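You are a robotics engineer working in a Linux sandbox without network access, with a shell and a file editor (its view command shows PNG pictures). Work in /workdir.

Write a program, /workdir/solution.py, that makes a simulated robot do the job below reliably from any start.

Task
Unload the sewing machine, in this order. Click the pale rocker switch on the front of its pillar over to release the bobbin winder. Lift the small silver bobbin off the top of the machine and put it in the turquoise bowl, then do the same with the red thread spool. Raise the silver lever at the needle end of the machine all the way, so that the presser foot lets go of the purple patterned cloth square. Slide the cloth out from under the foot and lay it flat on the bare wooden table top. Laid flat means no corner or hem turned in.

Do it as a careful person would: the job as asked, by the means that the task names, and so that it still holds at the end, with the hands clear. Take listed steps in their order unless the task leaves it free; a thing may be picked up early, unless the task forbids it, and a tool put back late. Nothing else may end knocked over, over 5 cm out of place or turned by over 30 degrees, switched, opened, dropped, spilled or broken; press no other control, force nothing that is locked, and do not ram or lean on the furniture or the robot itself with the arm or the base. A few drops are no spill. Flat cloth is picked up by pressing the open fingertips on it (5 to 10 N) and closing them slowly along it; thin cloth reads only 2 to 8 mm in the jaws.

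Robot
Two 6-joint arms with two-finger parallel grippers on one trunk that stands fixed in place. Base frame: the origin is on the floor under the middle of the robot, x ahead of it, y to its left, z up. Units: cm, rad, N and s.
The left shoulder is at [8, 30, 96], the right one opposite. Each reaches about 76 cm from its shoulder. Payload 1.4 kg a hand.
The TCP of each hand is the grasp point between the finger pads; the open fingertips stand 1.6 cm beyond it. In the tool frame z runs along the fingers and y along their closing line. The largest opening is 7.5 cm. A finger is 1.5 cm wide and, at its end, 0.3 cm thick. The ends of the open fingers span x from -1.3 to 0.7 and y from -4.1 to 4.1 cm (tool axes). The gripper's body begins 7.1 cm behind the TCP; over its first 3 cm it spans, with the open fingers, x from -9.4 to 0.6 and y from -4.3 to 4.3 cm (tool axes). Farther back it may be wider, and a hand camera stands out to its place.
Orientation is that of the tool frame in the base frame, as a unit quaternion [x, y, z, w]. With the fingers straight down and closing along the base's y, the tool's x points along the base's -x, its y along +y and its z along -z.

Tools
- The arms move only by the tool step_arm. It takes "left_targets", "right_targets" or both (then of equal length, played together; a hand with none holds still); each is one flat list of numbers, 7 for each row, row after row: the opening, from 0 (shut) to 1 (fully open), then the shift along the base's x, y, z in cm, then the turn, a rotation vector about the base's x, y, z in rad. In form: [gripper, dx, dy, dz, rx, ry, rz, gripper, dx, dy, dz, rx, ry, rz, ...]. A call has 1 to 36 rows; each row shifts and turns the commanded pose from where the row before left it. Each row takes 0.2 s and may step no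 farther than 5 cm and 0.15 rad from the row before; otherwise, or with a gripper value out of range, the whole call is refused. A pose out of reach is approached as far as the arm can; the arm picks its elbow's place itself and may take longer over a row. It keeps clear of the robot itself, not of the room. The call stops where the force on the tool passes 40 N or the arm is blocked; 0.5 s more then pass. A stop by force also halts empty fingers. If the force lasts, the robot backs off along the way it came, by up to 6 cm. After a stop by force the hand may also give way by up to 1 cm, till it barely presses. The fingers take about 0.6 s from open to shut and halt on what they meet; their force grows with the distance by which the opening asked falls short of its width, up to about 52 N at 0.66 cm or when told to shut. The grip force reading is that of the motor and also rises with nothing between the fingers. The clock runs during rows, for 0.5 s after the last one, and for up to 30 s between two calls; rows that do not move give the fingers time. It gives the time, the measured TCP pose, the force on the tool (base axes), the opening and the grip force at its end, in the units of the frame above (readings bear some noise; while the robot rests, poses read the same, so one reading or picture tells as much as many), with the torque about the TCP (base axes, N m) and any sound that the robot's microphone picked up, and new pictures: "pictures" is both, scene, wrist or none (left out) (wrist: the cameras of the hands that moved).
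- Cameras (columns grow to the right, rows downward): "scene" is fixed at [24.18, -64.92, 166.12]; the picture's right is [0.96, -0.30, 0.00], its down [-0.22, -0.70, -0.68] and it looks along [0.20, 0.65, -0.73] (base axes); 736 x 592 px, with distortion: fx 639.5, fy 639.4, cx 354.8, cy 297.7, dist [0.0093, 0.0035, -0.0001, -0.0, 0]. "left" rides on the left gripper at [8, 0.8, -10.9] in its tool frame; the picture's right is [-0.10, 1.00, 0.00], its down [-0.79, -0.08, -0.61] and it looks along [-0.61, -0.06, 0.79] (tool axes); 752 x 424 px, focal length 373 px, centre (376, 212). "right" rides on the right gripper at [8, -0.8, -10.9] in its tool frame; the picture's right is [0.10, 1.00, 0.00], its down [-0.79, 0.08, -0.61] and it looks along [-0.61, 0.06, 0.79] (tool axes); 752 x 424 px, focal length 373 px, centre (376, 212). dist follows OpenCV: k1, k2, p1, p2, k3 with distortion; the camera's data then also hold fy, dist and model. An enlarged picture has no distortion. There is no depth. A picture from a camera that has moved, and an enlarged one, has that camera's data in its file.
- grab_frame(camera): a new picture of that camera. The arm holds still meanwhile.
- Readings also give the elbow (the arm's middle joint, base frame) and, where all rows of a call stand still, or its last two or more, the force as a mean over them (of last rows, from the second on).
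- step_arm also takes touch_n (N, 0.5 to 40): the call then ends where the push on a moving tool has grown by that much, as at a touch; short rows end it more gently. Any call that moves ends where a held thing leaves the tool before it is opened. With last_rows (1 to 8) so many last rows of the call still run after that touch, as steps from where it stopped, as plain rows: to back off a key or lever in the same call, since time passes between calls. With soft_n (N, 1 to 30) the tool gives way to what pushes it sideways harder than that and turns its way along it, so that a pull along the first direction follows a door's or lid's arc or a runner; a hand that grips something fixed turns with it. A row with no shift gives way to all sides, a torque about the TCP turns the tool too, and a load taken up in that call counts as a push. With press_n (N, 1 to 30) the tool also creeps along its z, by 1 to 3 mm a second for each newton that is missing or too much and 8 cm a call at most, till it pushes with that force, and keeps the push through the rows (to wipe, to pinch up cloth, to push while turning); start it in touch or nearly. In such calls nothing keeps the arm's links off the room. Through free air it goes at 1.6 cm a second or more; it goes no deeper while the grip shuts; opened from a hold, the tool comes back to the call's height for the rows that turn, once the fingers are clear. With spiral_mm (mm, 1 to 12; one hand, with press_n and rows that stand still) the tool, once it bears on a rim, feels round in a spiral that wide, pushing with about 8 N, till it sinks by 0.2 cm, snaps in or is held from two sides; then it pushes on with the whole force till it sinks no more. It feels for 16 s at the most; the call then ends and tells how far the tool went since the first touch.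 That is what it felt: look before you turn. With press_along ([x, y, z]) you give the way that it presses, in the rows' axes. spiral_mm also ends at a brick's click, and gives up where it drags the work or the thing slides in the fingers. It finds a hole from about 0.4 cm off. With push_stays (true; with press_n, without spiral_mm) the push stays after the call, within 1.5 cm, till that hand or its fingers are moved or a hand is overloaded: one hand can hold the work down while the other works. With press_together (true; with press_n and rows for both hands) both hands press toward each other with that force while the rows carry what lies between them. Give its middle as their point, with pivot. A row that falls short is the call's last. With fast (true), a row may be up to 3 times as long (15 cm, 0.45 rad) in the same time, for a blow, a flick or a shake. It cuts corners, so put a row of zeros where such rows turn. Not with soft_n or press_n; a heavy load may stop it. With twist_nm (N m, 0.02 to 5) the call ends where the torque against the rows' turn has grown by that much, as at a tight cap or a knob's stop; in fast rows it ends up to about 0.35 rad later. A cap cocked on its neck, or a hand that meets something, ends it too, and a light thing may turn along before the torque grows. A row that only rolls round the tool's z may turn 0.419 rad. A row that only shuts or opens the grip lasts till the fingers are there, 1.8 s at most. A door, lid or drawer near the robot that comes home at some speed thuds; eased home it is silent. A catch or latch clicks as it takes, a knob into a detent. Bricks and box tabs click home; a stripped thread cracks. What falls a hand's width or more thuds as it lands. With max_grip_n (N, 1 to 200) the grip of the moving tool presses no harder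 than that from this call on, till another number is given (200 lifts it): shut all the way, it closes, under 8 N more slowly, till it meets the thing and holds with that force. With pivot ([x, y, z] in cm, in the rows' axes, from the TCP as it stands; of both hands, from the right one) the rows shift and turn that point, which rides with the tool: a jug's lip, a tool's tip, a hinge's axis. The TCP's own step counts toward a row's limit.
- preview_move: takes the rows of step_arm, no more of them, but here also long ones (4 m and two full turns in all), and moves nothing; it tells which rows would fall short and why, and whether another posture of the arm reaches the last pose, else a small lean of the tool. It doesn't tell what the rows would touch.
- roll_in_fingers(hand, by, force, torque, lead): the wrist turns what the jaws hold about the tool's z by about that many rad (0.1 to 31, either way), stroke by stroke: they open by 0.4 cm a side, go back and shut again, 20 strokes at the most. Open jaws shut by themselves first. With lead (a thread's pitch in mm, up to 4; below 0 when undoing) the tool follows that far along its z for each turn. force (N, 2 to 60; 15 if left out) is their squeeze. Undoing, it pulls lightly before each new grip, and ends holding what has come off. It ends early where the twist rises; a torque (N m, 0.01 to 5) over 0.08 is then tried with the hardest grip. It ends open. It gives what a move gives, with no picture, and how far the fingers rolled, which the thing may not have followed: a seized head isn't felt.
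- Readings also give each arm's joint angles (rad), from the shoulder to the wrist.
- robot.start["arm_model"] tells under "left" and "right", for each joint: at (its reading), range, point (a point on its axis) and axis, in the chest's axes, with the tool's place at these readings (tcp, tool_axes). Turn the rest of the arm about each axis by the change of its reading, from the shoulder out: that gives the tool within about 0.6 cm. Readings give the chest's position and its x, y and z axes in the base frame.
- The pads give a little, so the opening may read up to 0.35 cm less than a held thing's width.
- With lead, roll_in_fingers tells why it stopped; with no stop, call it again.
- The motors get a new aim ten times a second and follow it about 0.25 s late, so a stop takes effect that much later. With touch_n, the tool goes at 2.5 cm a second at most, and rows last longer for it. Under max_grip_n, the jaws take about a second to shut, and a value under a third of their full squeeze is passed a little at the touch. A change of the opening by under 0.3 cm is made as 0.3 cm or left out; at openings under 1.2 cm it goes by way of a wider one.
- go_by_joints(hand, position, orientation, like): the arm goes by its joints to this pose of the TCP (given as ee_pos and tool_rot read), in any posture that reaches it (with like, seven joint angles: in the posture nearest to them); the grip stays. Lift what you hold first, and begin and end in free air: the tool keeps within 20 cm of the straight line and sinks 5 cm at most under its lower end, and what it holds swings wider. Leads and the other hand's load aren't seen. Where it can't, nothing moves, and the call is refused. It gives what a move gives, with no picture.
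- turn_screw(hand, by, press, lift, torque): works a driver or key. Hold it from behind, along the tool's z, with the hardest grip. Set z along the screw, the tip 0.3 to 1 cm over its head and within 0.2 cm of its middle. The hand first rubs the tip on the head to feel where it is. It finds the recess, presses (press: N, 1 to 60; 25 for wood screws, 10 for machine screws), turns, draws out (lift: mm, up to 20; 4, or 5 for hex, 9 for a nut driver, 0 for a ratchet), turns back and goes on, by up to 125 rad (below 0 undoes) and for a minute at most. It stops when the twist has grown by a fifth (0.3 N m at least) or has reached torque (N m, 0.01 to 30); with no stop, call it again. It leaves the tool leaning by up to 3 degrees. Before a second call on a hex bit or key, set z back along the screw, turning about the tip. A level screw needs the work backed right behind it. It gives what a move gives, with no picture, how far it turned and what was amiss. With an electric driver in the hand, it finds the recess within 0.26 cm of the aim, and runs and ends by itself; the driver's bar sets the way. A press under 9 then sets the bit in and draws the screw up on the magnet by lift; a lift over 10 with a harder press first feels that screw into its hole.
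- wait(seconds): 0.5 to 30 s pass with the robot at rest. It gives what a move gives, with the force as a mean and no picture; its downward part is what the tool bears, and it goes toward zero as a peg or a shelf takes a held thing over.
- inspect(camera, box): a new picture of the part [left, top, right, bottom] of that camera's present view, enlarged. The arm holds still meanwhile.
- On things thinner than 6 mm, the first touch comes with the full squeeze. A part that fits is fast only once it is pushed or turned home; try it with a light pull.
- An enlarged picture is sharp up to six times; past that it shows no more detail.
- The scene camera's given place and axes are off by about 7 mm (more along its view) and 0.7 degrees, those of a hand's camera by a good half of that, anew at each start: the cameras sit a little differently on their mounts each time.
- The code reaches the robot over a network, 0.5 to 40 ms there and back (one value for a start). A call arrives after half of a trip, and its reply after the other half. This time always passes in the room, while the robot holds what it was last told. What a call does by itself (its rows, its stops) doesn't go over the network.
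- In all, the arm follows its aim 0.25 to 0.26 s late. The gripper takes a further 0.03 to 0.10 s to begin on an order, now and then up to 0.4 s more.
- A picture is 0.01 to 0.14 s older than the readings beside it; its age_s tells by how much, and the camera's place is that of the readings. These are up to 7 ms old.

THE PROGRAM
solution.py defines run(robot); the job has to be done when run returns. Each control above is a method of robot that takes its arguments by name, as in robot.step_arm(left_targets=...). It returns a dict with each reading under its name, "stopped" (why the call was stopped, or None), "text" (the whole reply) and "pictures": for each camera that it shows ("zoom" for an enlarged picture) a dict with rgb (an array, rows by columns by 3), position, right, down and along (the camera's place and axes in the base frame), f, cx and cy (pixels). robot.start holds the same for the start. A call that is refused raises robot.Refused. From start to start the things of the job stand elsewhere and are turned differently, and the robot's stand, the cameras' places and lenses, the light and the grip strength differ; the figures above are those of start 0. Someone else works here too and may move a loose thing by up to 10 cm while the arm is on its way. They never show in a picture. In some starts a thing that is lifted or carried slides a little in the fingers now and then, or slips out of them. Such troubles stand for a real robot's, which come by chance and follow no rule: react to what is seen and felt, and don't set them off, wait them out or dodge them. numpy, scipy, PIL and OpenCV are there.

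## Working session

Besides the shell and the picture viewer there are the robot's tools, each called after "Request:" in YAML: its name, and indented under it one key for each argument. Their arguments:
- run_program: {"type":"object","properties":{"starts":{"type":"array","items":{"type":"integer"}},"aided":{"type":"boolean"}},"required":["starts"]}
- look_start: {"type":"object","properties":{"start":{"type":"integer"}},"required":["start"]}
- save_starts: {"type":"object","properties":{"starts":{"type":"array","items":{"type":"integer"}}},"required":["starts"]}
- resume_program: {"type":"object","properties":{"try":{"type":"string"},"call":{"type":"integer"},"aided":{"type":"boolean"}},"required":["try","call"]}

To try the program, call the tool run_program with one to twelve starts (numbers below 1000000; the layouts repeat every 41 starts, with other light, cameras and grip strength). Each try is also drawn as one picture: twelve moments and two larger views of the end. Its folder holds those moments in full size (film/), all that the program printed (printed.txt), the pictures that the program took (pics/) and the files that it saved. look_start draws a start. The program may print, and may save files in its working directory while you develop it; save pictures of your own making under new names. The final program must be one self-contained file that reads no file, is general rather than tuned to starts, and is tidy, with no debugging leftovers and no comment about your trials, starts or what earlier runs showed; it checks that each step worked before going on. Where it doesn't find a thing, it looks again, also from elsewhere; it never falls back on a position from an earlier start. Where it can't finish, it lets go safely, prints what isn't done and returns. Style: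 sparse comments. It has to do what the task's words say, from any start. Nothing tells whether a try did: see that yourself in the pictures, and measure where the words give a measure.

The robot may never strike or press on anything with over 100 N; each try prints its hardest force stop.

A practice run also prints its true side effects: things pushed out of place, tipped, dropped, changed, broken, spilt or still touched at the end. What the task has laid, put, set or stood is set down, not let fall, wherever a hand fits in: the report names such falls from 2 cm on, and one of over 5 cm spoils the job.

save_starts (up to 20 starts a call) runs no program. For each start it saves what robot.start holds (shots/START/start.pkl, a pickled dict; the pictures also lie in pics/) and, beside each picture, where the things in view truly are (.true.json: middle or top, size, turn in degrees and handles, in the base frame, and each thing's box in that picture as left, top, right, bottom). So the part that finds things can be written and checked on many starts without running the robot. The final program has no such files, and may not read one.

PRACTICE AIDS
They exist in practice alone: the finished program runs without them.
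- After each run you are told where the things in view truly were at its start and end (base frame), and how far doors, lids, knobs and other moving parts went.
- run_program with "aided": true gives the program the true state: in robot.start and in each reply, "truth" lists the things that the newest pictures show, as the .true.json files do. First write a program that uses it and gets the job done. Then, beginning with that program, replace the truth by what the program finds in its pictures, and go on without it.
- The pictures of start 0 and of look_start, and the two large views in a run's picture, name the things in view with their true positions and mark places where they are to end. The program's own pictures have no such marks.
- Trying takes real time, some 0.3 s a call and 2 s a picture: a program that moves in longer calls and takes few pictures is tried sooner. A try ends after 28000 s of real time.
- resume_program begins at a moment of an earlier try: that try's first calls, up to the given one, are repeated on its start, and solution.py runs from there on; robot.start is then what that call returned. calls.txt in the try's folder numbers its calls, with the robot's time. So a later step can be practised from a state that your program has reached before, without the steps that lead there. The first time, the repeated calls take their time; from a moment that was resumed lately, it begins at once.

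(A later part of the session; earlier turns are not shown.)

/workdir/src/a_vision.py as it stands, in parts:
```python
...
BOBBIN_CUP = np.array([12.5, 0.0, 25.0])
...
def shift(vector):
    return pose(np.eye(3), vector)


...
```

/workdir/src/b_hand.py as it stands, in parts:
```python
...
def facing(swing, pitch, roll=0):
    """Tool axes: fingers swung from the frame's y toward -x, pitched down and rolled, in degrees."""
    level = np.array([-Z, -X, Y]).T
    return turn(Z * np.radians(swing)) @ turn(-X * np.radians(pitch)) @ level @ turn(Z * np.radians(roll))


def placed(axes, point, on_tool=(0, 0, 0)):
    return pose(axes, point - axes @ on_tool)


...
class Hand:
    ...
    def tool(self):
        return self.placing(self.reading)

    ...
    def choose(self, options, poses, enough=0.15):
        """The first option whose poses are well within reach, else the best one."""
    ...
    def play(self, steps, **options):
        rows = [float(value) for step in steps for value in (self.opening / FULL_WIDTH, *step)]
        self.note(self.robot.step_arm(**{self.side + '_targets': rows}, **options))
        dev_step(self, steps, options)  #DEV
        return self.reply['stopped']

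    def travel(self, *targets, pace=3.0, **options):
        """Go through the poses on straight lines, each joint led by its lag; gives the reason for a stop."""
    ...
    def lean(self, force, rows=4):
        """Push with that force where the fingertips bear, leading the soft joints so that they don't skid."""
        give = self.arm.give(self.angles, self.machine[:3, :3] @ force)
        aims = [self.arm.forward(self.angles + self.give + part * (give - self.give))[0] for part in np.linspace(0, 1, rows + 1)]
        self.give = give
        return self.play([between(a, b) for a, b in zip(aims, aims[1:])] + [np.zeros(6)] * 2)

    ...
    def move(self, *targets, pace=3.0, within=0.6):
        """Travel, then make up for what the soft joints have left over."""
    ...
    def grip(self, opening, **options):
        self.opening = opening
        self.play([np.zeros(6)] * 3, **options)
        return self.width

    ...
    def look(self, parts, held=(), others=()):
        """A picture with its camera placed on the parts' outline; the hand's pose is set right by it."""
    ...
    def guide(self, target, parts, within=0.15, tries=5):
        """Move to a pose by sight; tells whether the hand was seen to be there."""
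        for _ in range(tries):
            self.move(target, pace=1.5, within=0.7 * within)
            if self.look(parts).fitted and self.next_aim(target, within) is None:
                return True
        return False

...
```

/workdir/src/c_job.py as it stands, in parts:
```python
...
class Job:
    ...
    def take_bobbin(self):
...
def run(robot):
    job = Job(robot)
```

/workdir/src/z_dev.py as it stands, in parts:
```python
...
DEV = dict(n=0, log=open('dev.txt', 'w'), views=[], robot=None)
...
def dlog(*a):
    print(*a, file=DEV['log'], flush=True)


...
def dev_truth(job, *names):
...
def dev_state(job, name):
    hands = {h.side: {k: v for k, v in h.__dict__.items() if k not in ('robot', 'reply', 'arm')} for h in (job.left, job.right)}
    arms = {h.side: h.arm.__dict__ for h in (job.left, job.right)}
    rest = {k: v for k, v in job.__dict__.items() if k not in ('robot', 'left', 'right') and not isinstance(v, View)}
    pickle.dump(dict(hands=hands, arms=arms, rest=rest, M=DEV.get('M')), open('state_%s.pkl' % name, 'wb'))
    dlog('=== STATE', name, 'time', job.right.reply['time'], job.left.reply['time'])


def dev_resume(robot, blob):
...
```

```bash
cd /workdir; cat src/b_hand.py
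```

```text
# ------------------------------------------------------------------ moving

FULL_WIDTH = 7.5
TIP = np.array([0.0, 0.0, 1.5])
STIFFNESS = np.array([80, 80, 80, 10, 10, 10])


def facing(swing, pitch, roll=0):
    """Tool axes: fingers swung from the frame's y toward -x, pitched down and rolled, in degrees."""
    level = np.array([-Z, -X, Y]).T
    return turn(Z * np.radians(swing)) @ turn(-X * np.radians(pitch)) @ level @ turn(Z * np.radians(roll))


def placed(axes, point, on_tool=(0, 0, 0)):
    return pose(axes, point - axes @ on_tool)


def between(start, end):
    return np.r_[end[:3, 3] - start[:3, 3], rotvec(end[:3, :3] @ start[:3, :3].T)]


def pieces(step, cm, rad):
    return int(max(norm(step[:3]) / cm, norm(step[3:]) / rad)) + 1


class Arm:
    """The joint model, to tell what a hand can reach and to allow for friction."""

    def __init__(self, start, side):
        model, joints = start['arm_model'][side], [0, 1, 3, 4, 5, 6]
        chest = pose(np.array(start['chest axes']).T, start['chest position'])
        self.rest = np.array(model['at'])[joints]
        self.low, self.high = np.array(model['range'])[joints].T
        self.points = apply(chest, np.array(model['point'])[joints])
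        self.axes = np.array(model['axis'])[joints] @ chest[:3, :3].T
        self.tool = chest @ pose(turn(rotvec(np.array(model['tool_axes']).T)), model['tcp'])

    def forward(self, angles):
        link, points, axes = np.eye(4), [], []
        for point, axis, spin in zip(self.points, self.axes, turn(self.axes * (angles - self.rest)[:, None])):
            points.append(apply(link, point))
            axes.append(link[:3, :3] @ axis)
            link = link @ pose(spin, point - spin @ point)
        return link @ self.tool, np.array(points), np.array(axes)

    def solve(self, target, angles):
        """The joint angles nearest to a pose, and by how much they miss it."""
        for _ in range(40):
            tool, points, axes = self.forward(angles)
            error = between(tool, target) * [1, 1, 1, 20, 20, 20]
            if norm(error) < 0.005:
                break
            gain = np.c_[np.cross(axes, tool[:3, 3] - points), 20 * axes].T
            step = np.linalg.solve(gain.T @ gain + np.eye(6), gain.T @ error)
            angles = np.clip(angles + step * min(1, 0.4 / np.abs(step).max()), self.low, self.high)
        return angles, norm(error)

    def slack(self, target):
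        """How far the joints stay from their ends at this pose in rad; below zero if out of reach."""
        angles, miss = self.solve(target, self.rest)
        if miss > 0.03:
            return -miss / 20
        upper, lower = np.diff(self.forward(angles)[1][1:4], axis=0)
        elbow = np.arccos(upper @ lower / norm(upper) / norm(lower))
        return min(np.min(angles - self.low), np.min(self.high - angles), 0.4 * elbow)

    def give(self, angles, force):
        """How far each joint yields in rad when the fingertips push with that force."""
        tool, points, axes = self.forward(angles)
        return np.cross(axes, apply(tool, TIP) - points) @ force / 100 / STIFFNESS

    def friction(self, place):
        """How far each joint trails its command in rad; at the shoulder that grows with the reach."""
        return np.array([3.3, 0.18 * norm((place - self.points[1])[:2]), 7, 7, 3.3, 4.5]) / 1000


class Hand:
    """One hand, moved in the machine's frame, with what its camera has shown of its true pose."""

    def __init__(self, robot, side):
        self.robot, self.side, self.arm = robot, side, Arm(robot.start, side)
        self.lag, self.slid, self.give, self.stickiness = np.zeros(6), np.zeros(6), np.zeros(6), np.ones(6)
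        self.note(robot.start)
        self.mount = inv(self.reading) @ View(robot.start['pictures'][side]).given
        self.machine = np.eye(4)
        self.drift, self.skew = np.zeros(3), np.eye(3)
        self.opening, self.doubt, self.looked = FULL_WIDTH, spread(1.2, 2), self.reading

    def note(self, reply):
        self.reply = reply
        axes = Rotation.from_quat(reply[self.side + '_tool_rot']).as_matrix()
        self.reading = pose(axes, reply[self.side + '_ee_pos'])
        self.width = reply[self.side + '_grip_width']
        self.angles = self.arm.solve(self.reading, np.delete(reply[self.side + '_joint angles'], 2))[0]

    @property
    def tool(self):
        return self.placing(self.reading)

    def placing(self, reading):
        read = inv(self.machine) @ reading
        return pose(read[:3, :3] @ self.skew, read[:3, 3] + self.drift)

    def as_read(self, target):
        return self.machine @ pose(target[:3, :3] @ self.skew.T, target[:3, 3] - self.drift)

    def slack(self, *targets):
        return min(self.arm.slack(self.as_read(target)) for target in targets)

    def choose(self, options, poses, enough=0.15):
        """The first option whose poses are well within reach, else the best one."""
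        rated = []
        for option in options:
            rated.append((self.slack(*poses(*option)), option))
            if rated[-1][0] > enough:
                break
        return max(rated, key=lambda item: item[0])[1]

    def bearing(self, point):
        """The swing at which the fingers point straight away from the shoulder."""
        away = point - apply(inv(self.machine), self.arm.points[0])
        return np.degrees(np.arctan2(-away[0], away[1]))

    def error(self, target):
        tool = self.tool
        return target[:3, 3] - tool[:3, 3], np.degrees(norm(rotvec(target[:3, :3] @ tool[:3, :3].T)))

    def play(self, steps, **options):
        rows = [float(value) for step in steps for value in (self.opening / FULL_WIDTH, *step)]
        self.note(self.robot.step_arm(**{self.side + '_targets': rows}, **options))
        dev_step(self, steps, options)  #DEV
        return self.reply['stopped']

    def travel(self, *targets, pace=3.0, **options):
        """Go through the poses on straight lines, each joint led by its lag; gives the reason for a stop."""
        steps, last, angles, lag = [], self.reading, self.angles, self.lag
        aim = self.arm.forward(angles + lag)[0]
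        for target in map(self.as_read, targets):
            way = between(last, target)
            count = pieces(way, pace, 0.1)
            for part in np.arange(1, count + 1)[:, None] / count * way:
                place = last[:3, 3] + part[:3]
                band = self.stickiness * self.arm.friction(place)
                ahead = self.arm.solve(pose(turn(part[3:]) @ last[:3, :3], place), angles)[0]
                angles, lag = ahead, np.clip(0.4 * lag + (ahead - angles) * band / 0.001, -band, band)
                aim, before = self.arm.forward(angles + lag)[0], aim
                step = between(before, aim)
                steps += [step / pieces(step, 4.9, 0.145)] * pieces(step, 4.9, 0.145)
            last = target
        steps += [np.zeros(6)] * 2
        for first in range(0, len(steps), 36):
            if self.play(steps[first:first + 36], **options):
                break
        short = angles - self.angles
        if not options and not self.reply['stopped']:
            lesson = np.clip(short / band, -1, 1) * (lag - self.slid) / band * (np.abs(lag) > 0.9 * band)
            self.stickiness = np.clip(self.stickiness * (1 + [0.04, 0.12, 0.04, 0, 0, 0] * lesson), 0.6, 2.2)
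        self.slid = np.where(np.abs(lag) > 0.9 * band, lag, self.slid)
        self.lag = np.clip(lag + short, -band, band)
        dlog('      err', self.error(targets[-1])[0], 'dq', 1e3 * short.round(4), 'lag', (1e3 * self.lag).round(), self.stickiness[:3])  #DEV
        return self.reply['stopped']

    def lean(self, force, rows=4):
        """Push with that force where the fingertips bear, leading the soft joints so that they don't skid."""
        give = self.arm.give(self.angles, self.machine[:3, :3] @ force)
        aims = [self.arm.forward(self.angles + self.give + part * (give - self.give))[0] for part in np.linspace(0, 1, rows + 1)]
        self.give = give
        return self.play([between(a, b) for a, b in zip(aims, aims[1:])] + [np.zeros(6)] * 2)

    def next_aim(self, goal, within):
        """Where to go to get nearer to the goal, or None if the hand is near enough."""
        gap, angle = self.error(goal)
        trimmed = self.trimmed(gap)
        if angle > 4 or norm(gap) > max(1.4, within) or norm(between(trimmed, goal)[:3]) > max(0.35, within):
            return goal
        return trimmed if norm(self.error(trimmed)[0]) > within else None

    def move(self, *targets, pace=3.0, within=0.6):
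        """Travel, then make up for what the soft joints have left over."""
        stopped = self.travel(*targets, pace=pace) if len(targets) > 1 else None
        for _ in range(6):
            aim = self.next_aim(targets[-1], within)
            if stopped or aim is None:
                break
            stopped = self.travel(aim, pace=pace)
        return stopped

    def trimmed(self, gap):
        """The pose shifted by about that much with the light joints, since the shoulder sticks and slips."""
        tool, points, axes = self.arm.forward(self.angles)
        gain = np.cross(axes, tool[:3, 3] - points).T
        change = np.linalg.solve(gain.T @ gain + np.diag([20, 1e4, 18, 3, 4, 20]) ** 2, gain.T @ self.machine[:3, :3] @ gap)
        return self.placing(self.arm.forward(self.angles + change)[0])

    def grip(self, opening, **options):
        self.opening = opening
        self.play([np.zeros(6)] * 3, **options)
        return self.width

    def picture(self, held=()):
        view = View(self.robot.grab_frame(camera=self.side)['pictures'][self.side])
        side = max(4.6, self.width / 2 + 2.6)
        own = [part.points for part in finger_shapes(self.width)] + [box([-9, -side, -8], [0.9, side, -5.9])]
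        view.free[view.cover(own + list(held), self.mount)] = 0
        view.frame = self.tool @ self.mount
        return view

    def look(self, parts, held=(), others=()):
        """A picture with its camera placed on the parts' outline; the hand's pose is set right by it."""
        view, tool = self.picture(held), self.tool
        moved = norm(between(self.looked, self.reading) * [1, 1, 1, 20, 20, 20])
        prior = self.doubt + spread(0.15 + 0.015 * moved, 0.3 + 0.04 * moved)
        frame, support, doubt = fit([(view, parts)], view.frame, prior, tool[:3, 3], others)
        if support < 0.5:
            wider = fit([(view, parts)], view.frame, prior + spread(0.8, 2), tool[:3, 3], others)
            frame, support, doubt = wider if wider[1] > support + 0.1 else (frame, support, doubt)
        view.fitted = support > 0.35 and len(Edges(view, frame, parts, others)) > 40
        if view.fitted:
            view.frame, self.doubt, self.looked = frame, doubt, self.reading
            seen, read = frame @ inv(self.mount), inv(self.machine) @ self.reading
            self.drift, self.skew = seen[:3, 3] - read[:3, 3], read[:3, :3].T @ seen[:3, :3]
        dev_look(self, view, parts, support, tool)  #DEV
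        return view

    def guide(self, target, parts, within=0.15, tries=5):
        """Move to a pose by sight; tells whether the hand was seen to be there."""
        for _ in range(tries):
            self.move(target, pace=1.5, within=0.7 * within)
            if self.look(parts).fitted and self.next_aim(target, within) is None:
                return True
        return False

    def calibrate(self):
        """Find how the camera sits on the hand from the outline of the fingers."""
        shots = []
        for opening in (FULL_WIDTH, 2.5):
            self.grip(opening)
            view = View(self.robot.grab_frame(camera=self.side)['pictures'][self.side])
            view.free[320:] = 0
            shots.append((view, finger_shapes(self.width)))
        mount, support, _ = fit(shots, self.mount, spread(0.3, 0.3), self.mount[:3, 3])
        dev_mount(self, shots, mount, support)  #DEV
        if support > 0.4:
            self.mount = mount
        return support > 0.4
```

```bash
cd /workdir; cat src/c_job.py; cat src/z_dev.py; cat dev/x1.py; cat build.py
```

```text
# ----------------------------------------------------------------- the job

BODY = machine_body()


class Job:
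    def __init__(self, robot):
        self.robot = robot
        self.left, self.right = Hand(robot, 'left'), Hand(robot, 'right')
        self.tilt, self.lever, self.on_top = ROCKER_TILT, LEVER_DOWN, {'spool', 'bobbin'}
        self.bowl = None

    @property
    def parts(self):
        loose = spool_shape() * ('spool' in self.on_top) + bobbin_shape() * ('bobbin' in self.on_top)
        return BODY + rocker_shape(self.tilt) + lever_shape(self.lever) + loose

    def scene(self):
        return View(self.robot.grab_frame(camera='scene')['pictures']['scene'])

    def get_ready(self):
        for hand, rest in ((self.left, pose(facing(-80, 70), [27, 34, 106])),
                           (self.right, pose(facing(-130, 70), [26, -50, 104]))):
            hand.move(shift(Z * 11) @ hand.tool, rest, within=1.5)
        view = self.scene()
        machine = find_machine(view, self.parts)
        if machine is None:
            raise Unfinished('the sewing machine was not found')
        self.scene_frame = view.frame
        self.bowl = find_bowl(view, self.parts)
        dlog('machine', machine[:3, 3], 'q', view.support, 'bowl', self.bowl)  #DEV
        dev_save(view, 'scene', self.parts + (bowl_shape(self.bowl) if self.bowl is not None else []))  #DEV
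        self.left.machine = self.right.machine = machine
        hand = self.right
        hand.calibrate()
        hand.opening = 0
        swing, pitch = hand.choose([(-15, 35), (-25, 35), (-15, 50), (0, 60)], self.overview)
        hand.move(*self.overview(swing, pitch), within=1.5)
        if not hand.look(self.parts).fitted:
            raise Unfinished('the hand camera does not see the machine')

    @staticmethod
    def overview(swing, pitch):
        return [pose(facing(swing, pitch), [5, -17, 23])]

    def click_rocker(self):
        hand, face = self.right, ROCKER + [0, -0.8, 1.1]
        axes = facing(0.5 * hand.bearing(face), 0)
        far, near, through = (placed(axes, face - axes[:, 2] * gap, TIP) for gap in (4, 0.8, -0.4))
        hand.move(far)
        hand.look(self.parts)
        hand.guide(near, self.parts, 0.2)
        hand.travel(through, pace=0.4)
        for force in (5, 10, 16, 22, 28):
            if 'click' in str(hand.reply.get('heard')):
                break
            hand.lean(axes[:, 2] * force)
        hand.lean(np.zeros(3))
        hand.move(far)
        self.tilt = -ROCKER_TILT
        hand.look(self.parts)

    def take_bobbin(self):
        hand, grasp = self.right, BOBBIN_CUP + Z * 0.15

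        def poses(swing, pitch):
            axes = facing(swing, pitch)
            return [placed(axes, grasp + Z * up, (0.7, 0, 0.3 + back)) for up, back in ((1, 7), (1, 3), (0.8, 0), (0, 0), (2.5, 0), (3, 8))]
        far, near, above, around, lifted, out = poses(*hand.choose([(-20, 5), (-28, 0), (-28, -5)], poses, 0.12))
        hand.opening = 3.6
        hand.move(far)
        hand.look(self.parts)
        hand.guide(near, self.parts, 0.3)
        hand.guide(above, self.parts, 0.25)
        hand.guide(around, self.parts, 0.15)
        hand.grip(0, max_grip_n=15)
        hand.look(self.parts)
        dev_state(self, 'gripped')  #DEV
        for force in (1, 2, 3, 4, 5, 6, 8, 10):
            hand.lean(Z * force)
            dev_truth(self, 'bobbin')  #DEV
            if hand.tool[2, 3] > around[2, 3] + 1.2:
                break
        hand.lag, hand.give = hand.lag * 0, hand.give * 0
        hand.look(self.parts)
        hand.travel(out)
        self.on_top.discard('bobbin')
        hand.look(self.parts)


def run(robot):
    job = Job(robot)


import time, os
DEV = dict(n=0, log=open('dev.txt', 'w'), views=[], robot=None)
np.set_printoptions(precision=2, suppress=True, linewidth=200)


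def dlog(*a):
    print(*a, file=DEV['log'], flush=True)


def dev_step(hand, steps, options):
    r = hand.reply
    total = np.sum(steps, 0)
    sound = [l for l in r['text'].splitlines() if 'sound' in l.lower() or 'hear' in l.lower()]
    t = hand.tool
    dlog('t%.1f' % r['time'], hand.side[0], len(steps), 'd', total[:3], '%.0f' % np.degrees(norm(total[3:])), options or '', '->', t[:3, 3],
         'pitch %.0f' % np.degrees(-np.arcsin(t[2, 2])), 'w', hand.width, 'g', r[hand.side + '_finger_force'], 'F', hand.machine[:3, :3].T @ r[hand.side + '_contact_force'], r['stopped'] or '', *sound)
    if r['stopped'] or sound:
        dlog('   TEXT', [l for l in r['text'].splitlines() if not l.startswith(('left', 'right_', 'chest', 'time', 'right joints'))], [k for k in r if not k.startswith(('left', 'right'))])


def dev_save(view, name, parts=(), frame=None, marks=()):
    DEV['n'] += 1
    im = np.ascontiguousarray((255 * (view.raw / 255.) ** 0.75).astype(np.uint8))
    if len(parts):
        for p in Edges(view, view.frame if frame is None else frame, parts, (), 4).pixels:
            cv2.circle(im, tuple(p.round().astype(int)), 0, (0, 255, 0), -1)
    for p in marks:
        cv2.circle(im, tuple(np.clip(view.project(p), -999, 9999).round().astype(int)), 3, (255, 255, 0), 1)
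    if view.size[0] == 752:
        im = np.ascontiguousarray(im[::-1, ::-1])
    cv2.putText(im, '%d %s' % (DEV['n'], name), (4, 16), 0, 0.55, (255, 255, 0), 2)
    cv2.imwrite('v%03d.jpg' % DEV['n'], im[..., ::-1], [1, 92])
    with open('v%03d.pkl' % DEV['n'], 'wb') as f:
        pickle.dump(dict(png=cv2.imencode('.png', view.raw)[1], f=view.f, centre=view.centre, given=view.given, frame=view.frame, free=np.packbits(view.free), name=name), f)
    return DEV['n']


def dev_look(hand, view, parts, support, before):
    n = dev_save(view, 'q%.2f' % support, parts)
    dlog('  look v%d q %.2f' % (n, support), 'moved', hand.tool[:3, 3] - before[:3, 3], 'drift', hand.drift, 'skew', np.degrees(rotvec(hand.skew)), 'at', hand.tool[:3, 3])


def dev_mount(hand, shots, mount, support):
    for view, parts in shots:
        n = dev_save(view, 'mount %.2f' % support, parts, mount)
    o = offset(mount, hand.mount, hand.mount[:3, 3])
    dlog('  mount v%d q %.2f' % (n, support), o[:3], np.degrees(o[3:]))


def dev_truth(job, *names):
    r = job.robot.grab_frame(camera='scene')
    dev_save(View(r['pictures']['scene']), 'scene')
    t = r.get('truth')
    if not t:
        return
    t = {x['name']: x for x in (t if isinstance(t, list) else t['things'])}
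    if 'sewing machine' in t:
        m = t['sewing machine']
        DEV['M'] = pose(turn(Z * np.radians(m['yaw'])), np.r_[m['centre'][:2], 76])
    M = DEV.get('M', job.right.machine)
    for name in names:
        for k, x in t.items():
            if name == k:
                dlog('  TRUTH', k, apply(inv(M), x['centre']), {a: x[a] for a in ('now', 'tilt', 'lies_open', 'top_z') if a in x}, apply(inv(M), x['own_corners']).round(1).tolist() if 'own_corners' in x else '')


def dev_state(job, name):
    hands = {h.side: {k: v for k, v in h.__dict__.items() if k not in ('robot', 'reply', 'arm')} for h in (job.left, job.right)}
    arms = {h.side: h.arm.__dict__ for h in (job.left, job.right)}
    rest = {k: v for k, v in job.__dict__.items() if k not in ('robot', 'left', 'right') and not isinstance(v, View)}
    pickle.dump(dict(hands=hands, arms=arms, rest=rest, M=DEV.get('M')), open('state_%s.pkl' % name, 'wb'))
    dlog('=== STATE', name, 'time', job.right.reply['time'], job.left.reply['time'])


def dev_resume(robot, blob):
    import base64
    s = pickle.loads(base64.b64decode(blob))
    job = Job.__new__(Job)
    job.__dict__.update(s['rest'])
    job.robot = robot
    for side in ('left', 'right'):
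        h = Hand.__new__(Hand)
        h.__dict__.update(s['hands'][side])
        h.robot, h.arm, h.reply = robot, Arm.__new__(Arm), dict(time=0)
        h.arm.__dict__.update(s['arms'][side])
        setattr(job, side, h)
    if s['M'] is not None:
        DEV['M'] = s['M']
    return job
def run(robot):
    job = Job(robot)
    job.get_ready()
    dev_truth(job, 'bobbin winder clutch', 'turquoise bowl')
    dev_state(job, 'ready')
    job.click_rocker()
    dev_truth(job, 'bobbin winder clutch')
    dev_state(job, 'rocker')
    job.take_bobbin()
    dev_truth(job, 'bobbin winder clutch', 'bobbin')
    dev_state(job, 'bobbin')
"""build.py final | dev [extra.py [state.pkl]]"""
import sys, glob, base64
mode = sys.argv[1]
text = ''.join(open(f).read() for f in sorted(glob.glob('/workdir/src/[a-y]_*.py')))
if mode == 'final':
    text = ''.join(l for l in text.splitlines(True) if not l.rstrip().endswith('#DEV'))
else:
    text += open('/workdir/src/z_dev.py').read()
    if len(sys.argv) > 3:
        text += '\nBLOB = %r\n' % base64.b64encode(open(sys.argv[3], 'rb').read())
    if len(sys.argv) > 2:
        text += '\n' + open(sys.argv[2]).read()
open('/workdir/solution.py', 'w').write(text)
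compile(text, 'solution.py', 'exec')
print(len(text.splitlines()), 'lines')
```

```bash
cd /workdir; python3 - <<'E'
import re
s=open('src/c_job.py').read()
a=s.index("    def take_bobbin"); b=s.index("def run(robot)")
s=s[:a]+'''    def take_bobbin(self):
        hand, grasp = self.right, BOBBIN_CUP + Z * 0.35

        def poses(swing, pitch):
            axes = facing(swing, pitch)
            return [placed(axes, grasp + Z * up, (0.7, 0, 0.3 + back)) for up, back in ((1, 7), (1, 3), (0.8, 0), (0, 0), (2.5, 0), (3, 8))]
        far, near, above, around, lifted, out = poses(*hand.choose([(-20, 5), (-28, 0), (-28, -5)], poses, 0.12))
        hand.opening = 3.6
        hand.move(far)
        hand.look(self.parts)
        hand.guide(near, self.parts, 0.3)
        hand.guide(above, self.parts, 0.25)
        for _ in range(6):
            hand.guide(around, self.parts, 0.2)
            width = hand.grip(0, max_grip_n=20)
            if 1.6 < width < 2.35:
                break
            hand.grip(3.6)
            around = shift(Z * (0.2 if width > 2 else -0.2)) @ around
        hand.look(self.parts)
        dev_state(self, 'gripped')  #DEV
        for force in (1, 2, 3, 4, 5, 6, 8, 10):
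            hand.lean(Z * force)
            dev_truth(self, 'bobbin')  #DEV
            if hand.tool[2, 3] > around[2, 3] + 1.2:
                break
        hand.lag, hand.give = hand.lag * 0, hand.give * 0
        hand.look(self.parts)
        hand.travel(out)
        self.on_top.discard('bobbin')
        hand.look(self.parts)


'''+s[b:]
open('src/c_job.py','w').write(s)
E
python3 build.py dev dev/x1.py
```

```text
873 lines
```

Request:
run_program:
  starts: [4,0]
  aided: true

```text
start 4: the program ran to its end; ended at 48 s after 50 calls; force stops 0; side effects: bobbin is still touched; picture: runs/017_start4/film.png
truly, at the start (base frame, cm): bobbin winder clutch middle [62.8, -15.0, 95.0], turned to 16.0 degrees (shut 0.0, open 16.0); bobbin middle [66.8, -13.1, 101.2], turned -135.0 degrees; turquoise bowl middle [49.3, -24.8, 78.5], turned -119.0 degrees; red thread spool middle [61.5, -7.8, 102.4], turned -135.0 degrees; unsewn pot holder middle [48.2, 3.2, 81.8], its own corners [[38.8, 3.6, 81.9], [47.7, -5.6, 81.8], [57.2, 2.8, 81.8], [48.4, 12.0, 81.8]], 100% lying open; mending table top [33.2, 21.9, 76.0], turned -45.0 degrees; iron heat dial middle [37.8, 35.7, 83.9], turned to 0.0 degrees (shut 0.0, open 270.0); iron middle [36.8, 36.8, 83.6], turned -45.0 degrees; blue thread spool middle [63.6, -35.4, 78.2], turned -135.0 degrees; stitch length knob middle [62.4, -15.4, 89.0], turned to 0.0 degrees (shut 0.0, open 180.0); iron cord middle [25.3, 59.9, 80.9]; presser foot middle [49.2, 5.4, 83.7], slid to 1.2 (shut 0.0, open 1.2); thread tension knob middle [45.7, 2.6, 94.5], turned to 0.0 degrees (shut 0.0, open 240.0); sewing machine middle [58.0, -4.2, 88.7], turned -45.0 degrees; sewing machine flywheel middle [70.4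, -16.6, 96.5], turned to -0.0 degrees (shut 0.0, open 360.0); thread drawer middle [62.5, -23.8, 62.8], slid to 0.0 (shut 0.0, open 32.8)
truly, at the end (base frame, cm): bobbin winder clutch middle [62.8, -15.0, 95.1], turned to 0.0 degrees (shut 0.0, open 16.0); bobbin middle [59.6, -15.8, 105.7], turned -133.0 degrees; turquoise bowl middle [49.3, -24.8, 78.5], turned -119.0 degrees; red thread spool middle [61.5, -7.8, 102.4], turned -135.0 degrees; unsewn pot holder middle [48.2, 3.2, 81.8], its own corners [[38.8, 3.6, 81.9], [47.7, -5.6, 81.8], [57.2, 2.8, 81.8], [48.4, 12.0, 81.8]], 100% lying open; mending table top [33.2, 21.9, 76.0], turned -45.0 degrees; sewing machine flywheel middle [70.4, -16.6, 96.5], turned to 0.0 degrees (shut 0.0, open 360.0); stitch length knob middle [62.4, -15.4, 89.0], turned to 0.0 degrees (shut 0.0, open 180.0); sewing machine crank middle [74.9, -21.2, 91.2], turned to 0.0 degrees (shut 0.0, open 360.0); iron heat dial middle [37.8, 35.7, 83.9], turned to 0.0 degrees (shut 0.0, open 270.0); thread tension knob middle [45.7, 2.6, 94.5], turned to 0.0 degrees (shut 0.0, open 240.0); sewing machine middle [58.0, -4.2, 88.7], turned -45.0 degrees; iron middle [36.8, 36.8, 83.6], turned -45.0 degrees; presser foot middle [49.2, 5.4, 83.7], slid to 1.2 (shut 0.0, open 1.2); iron plug middle [27.4, 67.0, 99.0], turned -45.0 degrees; blue thread spool middle [63.6, -35.4, 78.2], turned -135.0 degrees
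truly, parts that move: bobbin winder clutch turns from 0 (shut) to 16 (open) degrees: 16 at the start, -0 to 16 on the way, 0 at the end; iron heat dial turns from 0 (shut) to 270 (open) degrees: 0 at the start, 0 to 0 on the way, 0 at the end; stitch length knob turns from 0 (shut) to 180 (open) degrees: 0 at the start, 0 to 0 on the way, 0 at the end; presser foot slides from 0 (shut) to 12 (open) mm: 12 at the start, 12 to 12 on the way, 12 at the end; thread tension knob turns from 0 (shut) to 240 (open) degrees: 0 at the start, 0 to 0 on the way, 0 at the end; sewing machine flywheel turns from 0 (shut) to 360 (open) degrees: -0 at the start, -0 to -0 on the way, 0 at the end; thread drawer slides from 0 (shut) to 328 (open) mm: 0 at the start, 0 to 0 on the way, 0 at the end; sewing machine crank turns from 0 (shut) to 360 (open) degrees: -0 at the start, -0 to -0 on the way, 0 at the end

start 0: the program ran to its end; ended at 47 s after 50 calls; force stops 0; side effects: bobbin is still touched; picture: runs/017_start0/film.png
truly, at the start (base frame, cm): bobbin winder clutch middle [69.9, -15.0, 95.0], turned to 16.0 degrees (shut 0.0, open 16.0); bobbin middle [73.9, -13.1, 101.2], turned -135.0 degrees; turquoise bowl middle [60.3, -26.8, 78.5], turned -53.0 degrees; red thread spool middle [68.6, -7.8, 102.4], turned -135.0 degrees; presser foot lever middle [53.4, 9.1, 90.3], turned to 50.0 degrees (shut 0.0, open 50.0); unsewn pot holder middle [55.2, 3.2, 81.8], its own corners [[45.9, 3.6, 81.9], [54.7, -5.6, 81.8], [64.3, 2.8, 81.8], [55.5, 12.0, 81.8]], 100% lying open; mending table top [40.3, 21.9, 76.0], turned -45.0 degrees; iron heat dial middle [44.9, 35.7, 83.9], turned to 0.0 degrees (shut 0.0, open 270.0); iron middle [43.8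, 36.8, 83.6], turned -45.0 degrees; presser foot middle [56.3, 5.4, 83.7], slid to 1.2 (shut 0.0, open 1.2); thread tension knob middle [52.8, 2.6, 94.5], turned to 0.0 degrees (shut 0.0, open 240.0); iron cord middle [32.4, 59.9, 80.9]; blue thread spool middle [70.7, -35.4, 78.2], turned -135.0 degrees; stitch length knob middle [69.4, -15.4, 89.0], turned to 0.0 degrees (shut 0.0, open 180.0); sewing machine middle [65.1, -4.2, 88.7], turned -45.0 degrees; iron plug middle [34.5, 67.0, 99.0], turned -45.0 degrees
truly, at the end (base frame, cm): bobbin winder clutch middle [69.9, -15.0, 95.1], turned to 0.0 degrees (shut 0.0, open 16.0); bobbin middle [66.7, -15.9, 106.5], turned -132.0 degrees; turquoise bowl middle [60.3, -26.8, 78.5], turned -53.0 degrees; red thread spool middle [68.6, -7.8, 102.4], turned -135.0 degrees; presser foot lever middle [53.4, 9.1, 90.3], turned to 50.0 degrees (shut 0.0, open 50.0); unsewn pot holder middle [55.2, 3.2, 81.8], its own corners [[45.9, 3.6, 81.9], [54.8, -5.6, 81.8], [64.3, 2.8, 81.8], [55.5, 12.0, 81.8]], 100% lying open; mending table top [40.3, 21.9, 76.0], turned -45.0 degrees; sewing machine flywheel middle [77.4, -16.6, 96.5], turned to 0.0 degrees (shut 0.0, open 360.0); stitch length knob middle [69.4, -15.4, 89.0], turned to 0.0 degrees (shut 0.0, open 180.0); sewing machine crank middle [82.0, -21.2, 91.2], turned to 0.0 degrees (shut 0.0, open 360.0); thread tension knob middle [52.8, 2.6, 94.5], turned to 0.0 degrees (shut 0.0, open 240.0); sewing machine middle [65.1, -4.2, 88.7], turned -45.0 degrees; iron heat dial middle [44.9, 35.7, 83.9], turned to 0.0 degrees (shut 0.0, open 270.0); iron middle [43.8, 36.8, 83.6], turned -45.0 degrees; presser foot middle [56.3, 5.4, 83.7], slid to 1.2 (shut 0.0, open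 1.2); blue thread spool middle [70.7, -35.4, 78.2], turned -135.0 degrees
truly, parts that move: bobbin winder clutch turns from 0 (shut) to 16 (open) degrees: 16 at the start, -0 to 16 on the way, 0 at the end; presser foot lever turns from 0 (shut) to 50 (open) degrees: 50 at the start, 50 to 50 on the way, 50 at the end; iron heat dial turns from 0 (shut) to 270 (open) degrees: 0 at the start, 0 to 0 on the way, 0 at the end; presser foot slides from 0 (shut) to 12 (open) mm: 12 at the start, 12 to 12 on the way, 12 at the end; thread tension knob turns from 0 (shut) to 240 (open) degrees: 0 at the start, 0 to 0 on the way, 0 at the end; stitch length knob turns from 0 (shut) to 180 (open) degrees: 0 at the start, 0 to 0 on the way, 0 at the end; sewing machine flywheel turns from 0 (shut) to 360 (open) degrees: -0 at the start, -0 to -0 on the way, 0 at the end; sewing machine crank turns from 0 (shut) to 360 (open) degrees: -0 at the start, -0 to -0 on the way, 0 at the end
```

```bash
cd /workdir; for s in 4 0; do grep -av "  err " runs/017_start$s/dev.txt | sed -n '/STATE rocker/,$p' | cut -c1-170; done
```

```text
=== STATE rocker time 25.1 2.6
t26.8 r 5 d [2.82 2.23 8.3 ] 7  -> [ 9.87 -6.84 27.78] pitch 5 w 3.61 g 0.1 F [ 0.99 -0.71 -1.5 ] 
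  look v11 q 0.43 moved [ 0.18  0.04 -0.08] drift [-1.29 -0.77  0.97] skew [-1.24 -1.88 -1.1 ] at [10.05 -6.8  27.69]
t28.4 r 5 d [ 3.7   1.82 -1.41] 1  -> [11.49 -3.12 27.44] pitch 5 w 3.61 g 0.0 F [-2.5 -4.3 -0.6] 
  look v12 q 0.45 moved [-0.02 -0.02 -0.01] drift [-1.31 -0.79  0.96] skew [-1.26 -1.79 -1.06] at [11.46 -3.14 27.43]
t30.1 r 5 d [ 2.72  1.41 -0.67] 0  -> [12.44 -0.12 26.76] pitch 5 w 3.61 g 0.0 F [-3.14 -4.51 -0.7 ] 
  look v13 q 0.43 moved [-0.02 -0.07 -0.08] drift [-1.34 -0.86  0.89] skew [-1.14 -1.98 -0.82] at [12.42 -0.19 26.69]
t31.4 r 3 d [-0.33 -0.07 -0.66] 2  -> [12.27 -0.32 26.05] pitch 6 w 3.61 g 0.1 F [-1.29 -3.1   0.3 ] 
  look v14 q 0.47 moved [ 0.04  0.03 -0.  ] drift [-1.3  -0.84  0.89] skew [-1.08 -1.92 -0.79] at [12.31 -0.3  26.05]
t33.7 r 3 d [0. 0. 0.] 0 {'max_grip_n': 20} -> [12.34 -0.29 26.05] pitch 6 w 2.01 g 17.0 F [-0.15 -1.27  1.2 ] 
  look v15 q 0.47 moved [ 0.02  0.   -0.01] drift [-1.28 -0.83  0.87] skew [-1.11 -1.94 -0.76] at [12.36 -0.29 26.03]
=== STATE gripped time 33.7 2.6
t35.5 r 6 d [0.22 0.06 1.32] 2  -> [12.43 -0.27 26.21] pitch 6 w 2.01 g 17.0 F [-1.07 -0.91 -1.6 ] 
  TRUTH bobbin [12.52 -0.07 25.3 ] {'tilt': 0} 
t37.3 r 6 d [0.18 0.05 1.34] 2  -> [12.4  -0.24 26.26] pitch 6 w 2.01 g 16.8 F [ 0.27 -2.12 -1.3 ] 
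  TRUTH bobbin [12.52 -0.07 25.3 ] {'tilt': 0} 
t39.1 r 6 d [0.14 0.04 1.35] 2  -> [12.48 -0.28 26.31] pitch 6 w 2.01 g 16.7 F [-2.42 -2.53 -3.1 ] 
  TRUTH bobbin [12.52 -0.07 25.3 ] {'tilt': 0} 
t40.9 r 6 d [0.1  0.03 1.35] 2  -> [12.45 -0.23 26.39] pitch 6 w 2.01 g 17.8 F [-2.21 -3.31 -3.4 ] 
  TRUTH bobbin [12.52 -0.07 25.4 ] {'tilt': 0} 
t42.6 r 6 d [0.06 0.02 1.36] 2  -> [12.45 -0.23 26.45] pitch 6 w 2.01 g 16.7 F [ 0.06 -1.49 -4.7 ] 
  TRUTH bobbin [12.52 -0.07 25.4 ] {'tilt': 0} 
t44.4 r 6 d [0.02 0.01 1.37] 2  -> [12.47 -0.23 26.53] pitch 6 w 2.01 g 17.1 F [-0.08 -0.78 -4.4 ] 
  TRUTH bobbin [12.59  0.   25.4 ] {'tilt': 0} 
t46.2 r 6 d [-0.09 -0.01  2.75] 4  -> [12.68  0.21 35.8 ] pitch -9 w 2.01 g 17.2 F [-0.57 -0.7  -0.7 ] 
  TRUTH bobbin [12.66  0.49 35.1 ] {'tilt': 15} 
  look v23 q 0.00 moved [0. 0. 0.] drift [-1.28 -0.83  0.87] skew [-1.11 -1.94 -0.76] at [12.68  0.21 35.8 ]
t48.0 r 6 d [-7.93 -3.75 -5.89] 14  -> [ 9.54 -7.44 30.57] pitch 4 w 2.01 g 16.7 F [ 1.93  3.74 -2.3 ] 
  look v24 q 0.79 moved [-0.17  0.03  0.07] drift [-1.45 -0.8   0.94] skew [-1.28 -2.02 -0.75] at [ 9.37 -7.41 30.64]
  TRUTH bobbin winder clutch [11.03 -4.24 19.1 ] {'now': 0.0} 
  TRUTH bobbin [ 9.33 -7.07 29.7 ] {'tilt': 2} 
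=== STATE bobbin time 48.0 2.6
=== STATE rocker time 24.5 2.8
t26.2 r 5 d [2.57 2.06 8.88] 6  -> [10.03 -6.87 27.78] pitch 5 w 3.6 g 0.0 F [-1.13 -0.01 -2.  ] 
  look v10 q 0.67 moved [ 0.3  -0.08  0.16] drift [-0.05  0.57  0.85] skew [ 0.32 -2.4  -2.17] at [10.32 -6.95 27.94]
t27.8 r 5 d [ 3.71  2.01 -2.2 ] 2  -> [11.47 -3.11 27.64] pitch 5 w 3.6 g 0.0 F [-2.62 -6.39 -1.  ] 
t28.9 r 3 d [-0.36  0.   -0.37] 1  -> [11.39 -3.16 27.43] pitch 5 w 3.6 g 0.1 F [1.32 1.78 2.  ] 
  look v11 q 0.64 moved [0.07 0.04 0.03] drift [0.02 0.61 0.88] skew [ 0.3  -2.37 -2.24] at [11.46 -3.12 27.46]
t30.5 r 5 d [ 2.98  1.37 -0.6 ] 1  -> [12.46 -0.16 26.82] pitch 5 w 3.6 g 0.1 F [0.98 0.86 0.1 ] 
  look v12 q 0.52 moved [ 0.05 -0.02 -0.06] drift [0.07 0.59 0.82] skew [ 0.3  -2.53 -2.35] at [12.51 -0.18 26.76]
t31.7 r 3 d [-0.36 -0.04 -0.64] 2  -> [12.33 -0.27 26.17] pitch 6 w 3.6 g 0.2 F [ 0.57 -0.14  1.8 ] 
  look v13 q 0.51 moved [-0.02  0.05  0.16] drift [0.05 0.64 0.98] skew [ 0.58 -2.41 -2.21] at [12.31 -0.22 26.33]
t32.9 r 3 d [-0.04 -0.05  0.11] 1  -> [12.34 -0.29 26.1 ] pitch 7 w 3.6 g 0.0 F [1.41 0.01 0.4 ] 
  look v14 q 0.57 moved [0. 0. 0.] drift [0.05 0.65 0.98] skew [ 0.64 -2.4  -2.15] at [12.34 -0.28 26.1 ]
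t34.9 r 3 d [0. 0. 0.] 0 {'max_grip_n': 20} -> [12.35 -0.31 25.86] pitch 7 w 2.0 g 18.2 F [-2.57 -4.34  1.1 ] 
  look v15 q 0.55 moved [-0.03  0.02 -0.03] drift [0.02 0.66 0.96] skew [ 0.7  -2.41 -2.07] at [12.32 -0.29 25.84]
=== STATE gripped time 34.9 2.8
t36.7 r 6 d [0.2  0.05 1.44] 2  -> [12.29 -0.23 26.08] pitch 7 w 1.98 g 17.6 F [ 0.84  0.86 -0.3 ] 
  TRUTH bobbin [12.52 -0.07 25.4 ] {'tilt': 0} 
t38.4 r 6 d [0.15 0.04 1.45] 2  -> [12.32 -0.23 26.13] pitch 7 w 1.98 g 18.2 F [-0.28 -0.29  0.3 ] 
  TRUTH bobbin [12.52 -0.07 25.4 ] {'tilt': 0} 
t40.2 r 6 d [0.11 0.03 1.46] 2  -> [12.39 -0.25 26.21] pitch 7 w 1.98 g 17.5 F [-1.94 -3.41 -4.1 ] 
  TRUTH bobbin [12.52 -0.07 25.4 ] {'tilt': 0} 
t41.9 r 6 d [0.07 0.02 1.47] 2  -> [12.34 -0.22 26.34] pitch 7 w 1.98 g 18.2 F [-0.49 -0.78 -3.2 ] 
  TRUTH bobbin [12.52 -0.07 25.5 ] {'tilt': 0} 
t43.7 r 6 d [0.02 0.01 1.48] 2  -> [12.34 -0.22 26.41] pitch 7 w 1.98 g 17.6 F [ 0.55  1.42 -4.  ] 
  TRUTH bobbin [12.52 -0.07 25.5 ] {'tilt': 0} 
t45.4 r 6 d [-0.02  0.01  1.48] 2  -> [12.61  0.24 33.23] pitch -4 w 1.98 g 18.0 F [-1.53 -2.84 -1.7 ] 
  TRUTH bobbin [12.73  0.42 32.6 ] {'tilt': 11} 
  look v22 q 0.58 moved [-0.14 -0.06  0.08] drift [-0.12  0.61  1.03] skew [ 0.66 -2.29 -1.94] at [12.47  0.18 33.3 ]
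t47.3 r 6 d [-7.78 -3.78 -2.93] 8  -> [ 9.39 -7.62 31.13] pitch 3 w 1.98 g 17.6 F [2.78 4.27 0.2 ] 
  look v23 q 0.88 moved [-0.19  0.11 -0.11] drift [-0.31  0.72  0.93] skew [ 0.41 -2.15 -1.99] at [ 9.21 -7.51 31.03]
  TRUTH bobbin winder clutch [11.03 -4.24 19.1 ] {'now': 0.0} 
  TRUTH bobbin [ 9.4  -7.14 30.5 ] {'tilt': 4} 
=== STATE bobbin time 47.3 2.8
```

```bash
cd /workdir; cut -c1-140 runs/016_start4/calls.txt | sed -n '40,52p'; cat > dev/x2.py <<'E'
def run(robot):
    job = dev_resume(robot, BLOB)
    hand = job.right
    hand.play([np.zeros(6)], max_grip_n=50)
    hand.play([np.zeros(6)] * 2)
    def show():
        r = hand.reply
        dlog('    joints', r['right_joint angles'], 'moment', r['right_moment'])
    show()
    for f in (6, 12, 20):
        hand.play([np.zeros(6)] * 10, press_n=f, press_along=[0, 0, 1])
        dlog(hand.reply['text'][-600:]) if f == 6 else None
        show()
        hand.play([np.zeros(6)] * 3)
        show()
    for f in (4, 6, 6.5, 7, 7.5, 8):
        if hand.lean(Z * f):
            break
    hand.give = np.zeros(6)
    show()
    for f in (10, 14):
        hand.lean(Z * f, rows=5)
        show()
        if hand.reply['stopped']:
            hand.give = np.zeros(6)
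        else:
            hand.lean(Z * 0, rows=5)
E
python3 build.py dev dev/x2.py runs/016_start4/state_gripped.pkl
```

```text
40 43.3 s step_arm
41 44.4 s step_arm
42 45.6 s step_arm
43 46.7 s step_arm
44 46.7 s grab_frame
45 48.7 s step_arm
46 48.8 s grab_frame
47 50.6 s step_arm
48 50.6 s grab_frame
49 52.4 s step_arm
50 52.4 s grab_frame
51 54.2 s step_arm
52 54.2 s grab_frame
891 lines
```

Request:
resume_program:
  try: "016_start4"
  call: 46
  aided: true

```text
start 4: the program ran to its end; ended at 70 s after 12 calls; force stops 0; side effects: sewer is still touched; picture: runs/018_start4/film.png
truly, at the start (base frame, cm): bobbin winder clutch middle [62.8, -15.0, 95.0], turned to 16.0 degrees (shut 0.0, open 16.0); bobbin middle [66.8, -13.1, 101.2], turned -135.0 degrees; turquoise bowl middle [49.3, -24.8, 78.5], turned -119.0 degrees; red thread spool middle [61.5, -7.8, 102.4], turned -135.0 degrees; unsewn pot holder middle [48.2, 3.2, 81.8], its own corners [[38.8, 3.6, 81.9], [47.7, -5.6, 81.8], [57.2, 2.8, 81.8], [48.4, 12.0, 81.8]], 100% lying open; mending table top [33.2, 21.9, 76.0], turned -45.0 degrees; iron heat dial middle [37.8, 35.7, 83.9], turned to 0.0 degrees (shut 0.0, open 270.0); iron middle [36.8, 36.8, 83.6], turned -45.0 degrees; blue thread spool middle [63.6, -35.4, 78.2], turned -135.0 degrees; stitch length knob middle [62.4, -15.4, 89.0], turned to 0.0 degrees (shut 0.0, open 180.0); iron cord middle [25.3, 59.9, 80.9]; presser foot middle [49.2, 5.4, 83.7], slid to 1.2 (shut 0.0, open 1.2); thread tension knob middle [45.7, 2.6, 94.5], turned to 0.0 degrees (shut 0.0, open 240.0); sewing machine middle [58.0, -4.2, 88.7], turned -45.0 degrees; sewing machine flywheel middle [70.4, -16.6, 96.5],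 turned to -0.0 degrees (shut 0.0, open 360.0); thread drawer middle [62.5, -23.8, 62.8], slid to 0.0 (shut 0.0, open 32.8)
truly, at the end (base frame, cm): bobbin winder clutch middle [62.8, -15.0, 95.1], turned to 0.0 degrees (shut 0.0, open 16.0); bobbin middle [66.8, -13.1, 101.2], turned -135.0 degrees; turquoise bowl middle [49.3, -24.8, 78.5], turned -119.0 degrees; red thread spool middle [61.5, -7.8, 102.4], turned -135.0 degrees; unsewn pot holder middle [48.2, 3.2, 81.8], its own corners [[38.8, 3.6, 81.9], [47.7, -5.6, 81.8], [57.2, 2.8, 81.8], [48.4, 12.0, 81.8]], 100% lying open; mending table top [33.2, 21.9, 76.0], turned -45.0 degrees; sewing machine flywheel middle [70.4, -16.6, 96.5], turned to -0.0 degrees (shut 0.0, open 360.0); stitch length knob middle [62.4, -15.4, 89.0], turned to 0.0 degrees (shut 0.0, open 180.0); sewing machine crank middle [74.9, -21.2, 91.2], turned to -0.0 degrees (shut 0.0, open 360.0); sewing machine middle [58.0, -4.2, 88.7], turned -45.0 degrees; iron heat dial middle [37.8, 35.7, 83.9], turned to 0.0 degrees (shut 0.0, open 270.0); thread tension knob middle [45.7, 2.6, 94.5], turned to 0.0 degrees (shut 0.0, open 240.0); iron middle [36.8, 36.8, 83.6], turned -45.0 degrees; presser foot middle [49.2, 5.4, 83.7], slid to 1.2 (shut 0.0, open 1.2); blue thread spool middle [63.6, -35.4, 78.2], turned -135.0 degrees; iron plug middle [27.4, 67.0, 99.0], turned -45.0 degrees
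truly, parts that move: bobbin winder clutch turns from 0 (shut) to 16 (open) degrees: 16 at the start, -0 to 16 on the way, 0 at the end; iron heat dial turns from 0 (shut) to 270 (open) degrees: 0 at the start, 0 to 0 on the way, 0 at the end; stitch length knob turns from 0 (shut) to 180 (open) degrees: 0 at the start, 0 to 0 on the way, 0 at the end; presser foot slides from 0 (shut) to 12 (open) mm: 12 at the start, 12 to 12 on the way, 12 at the end; thread tension knob turns from 0 (shut) to 240 (open) degrees: 0 at the start, 0 to 0 on the way, 0 at the end; sewing machine flywheel turns from 0 (shut) to 360 (open) degrees: -0 at the start, -0 to -0 on the way, -0 at the end; thread drawer slides from 0 (shut) to 328 (open) mm: 0 at the start, 0 to 0 on the way, 0 at the end; sewing machine crank turns from 0 (shut) to 360 (open) degrees: -0 at the start, -0 to -0 on the way, -0 at the end
```

```bash
cd /workdir; grep -av "  err " runs/018_start4/dev.txt | cut -c1-260
```

```text
t50.0 r 1 d [0. 0. 0.] 0 {'max_grip_n': 50} -> [12.46 -0.36 25.65] pitch 5 w 2.66 g 45.4 F [-0.56  0.43  0.3 ] 
t50.9 r 2 d [0. 0. 0.] 0  -> [12.46 -0.36 25.65] pitch 5 w 2.66 g 45.6 F [-0.28 -0.14  0.6 ] 
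    joints [0.222, 0.606, 0.0, 1.587, -0.485, 1.391, -0.021] moment [0.01, -0.01, -0.07]
t53.4 r 10 d [0. 0. 0.] 0 {'press_n': 6, 'press_along': [0, 0, 1]} -> [12.42 -0.36 25.82] pitch 8 w 2.66 g 45.3 F [ 1.    0.98 -4.5 ] 
, -0.323, 0.0, 1.77, 1.346, 1.567, -0.014]
left_elbow: [-0.29, 28.8, 121.0]
right_ee_pos: [67.2, -13.25, 100.93]
right_tool_rot: [-0.153, 0.753, 0.13, 0.627]
right_contact_force: [1.4, 0.0, -4.5]
right_mean force: [0.14, 0.44, -4.78]
right_moment: [-0.07, -0.26, -0.11]
right_grip_width: 2.66
right_finger_force: 45.3
right_joint angles: [0.222, 0.602, 0.0, 1.538, -0.384, 1.391, -0.03]
right_elbow: [22.5, -26.31, 117.8]
right joints allow a turn about the tool's z of: [2.094, -1.92]
chest position: [0.02, -0.01, 96.01]
chest axes: [[1.0, 0.0, -0.0001], [0.0, 1.0, -0.0001], [0.0001, 0.0001, 1.0]]
    joints [0.222, 0.602, 0.0, 1.538, -0.384, 1.391, -0.03] moment [-0.07, -0.26, -0.11]
t54.5 r 3 d [0. 0. 0.] 0  -> [12.42 -0.36 25.82] pitch 8 w 2.66 g 45.6 F [ 1.36  2.04 -4.8 ] 
    joints [0.222, 0.602, 0.0, 1.538, -0.384, 1.391, -0.03] moment [-0.03, -0.24, -0.03]
t57.1 r 10 d [0. 0. 0.] 0 {'press_n': 12, 'press_along': [0, 0, 1]} -> [12.43 -0.45 26.12] pitch 12 w 2.66 g 45.8 F [ 8.   14.38 -9.2 ] 
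    joints [0.225, 0.602, 0.0, 1.466, -0.246, 1.403, -0.035] moment [-0.08, -0.11, 0.07]
t58.2 r 3 d [0. 0. 0.] 0  -> [12.42 -0.44 26.08] pitch 12 w 2.66 g 45.4 F [ 5.08  9.52 -9.2 ] 
    joints [0.225, 0.602, 0.0, 1.466, -0.246, 1.403, -0.035] moment [0.03, -0.13, 0.15]
t60.7 r 10 d [0. 0. 0.] 0 {'press_n': 20, 'press_along': [0, 0, 1]} -> [12.39 -0.51 26.42] pitch 17 w 2.66 g 45.6 F [  2.46   8.75 -16.4 ] 
    joints [0.229, 0.621, 0.0, 1.337, -0.04, 1.415, -0.037] moment [0.01, -0.08, 0.08]
t61.8 r 3 d [0. 0. 0.] 0  -> [12.4  -0.5  26.41] pitch 17 w 2.66 g 45.8 F [  4.22   8.11 -15.7 ] 
    joints [0.229, 0.621, 0.0, 1.337, -0.04, 1.415, -0.037] moment [0.0, -0.16, 0.11]
t64.0 r 6 d [0.98 0.29 4.99] 8  -> [12.39 -0.49 26.12] pitch 19 w 2.66 g 45.3 F [-0.79 -1.34 -2.5 ] stopped in row 6 (right hand): the arm was blocked; the commanded pose is now the measured one
   TEXT ['stops so far: 1', 'stopped in row 6 (right hand): the arm was blocked; the commanded pose is now the measured one'] ['stopped', 'text', 'time', 'chest position', 'chest axes', 'stops so far', 'stopped in row 6 (right hand)', 'truth', 'pictures']
    joints [0.23, 0.641, 0.0, 1.286, 0.03, 1.419, -0.04] moment [-0.1, 0.12, -0.04]
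t66.0 r 7 d [ 1.61  0.54 12.55] 20  -> [12.49 -0.38 26.53] pitch 19 w 2.66 g 45.3 F [ -6.06  -7.67 -15.  ] 
    joints [0.229, 0.639, 0.0, 1.279, 0.028, 1.417, -0.038] moment [-0.08, -0.19, -0.15]
t67.9 r 7 d [ -1.51  -0.52 -12.58] 20  -> [12.39 -0.48 26.06] pitch 19 w 2.66 g 45.8 F [1.14 2.11 1.2 ] 
t70.3 r 7 d [ 1.32  0.55 17.75] 28  -> [12.35 -0.47 26.13] pitch 20 w 2.66 g 45.8 F [-2.56 -3.24 -5.6 ] stopped in row 7 (right hand): the arm was blocked; the commanded pose is now the measured one
   TEXT ['stops so far: 2', 'stopped in row 7 (right hand): the arm was blocked; the commanded pose is now the measured one'] ['stopped', 'text', 'time', 'chest position', 'chest axes', 'stops so far', 'stopped in row 7 (right hand)', 'truth', 'pictures']
    joints [0.23, 0.642, 0.0, 1.276, 0.044, 1.419, -0.04] moment [-0.05, 0.03, -0.15]
```

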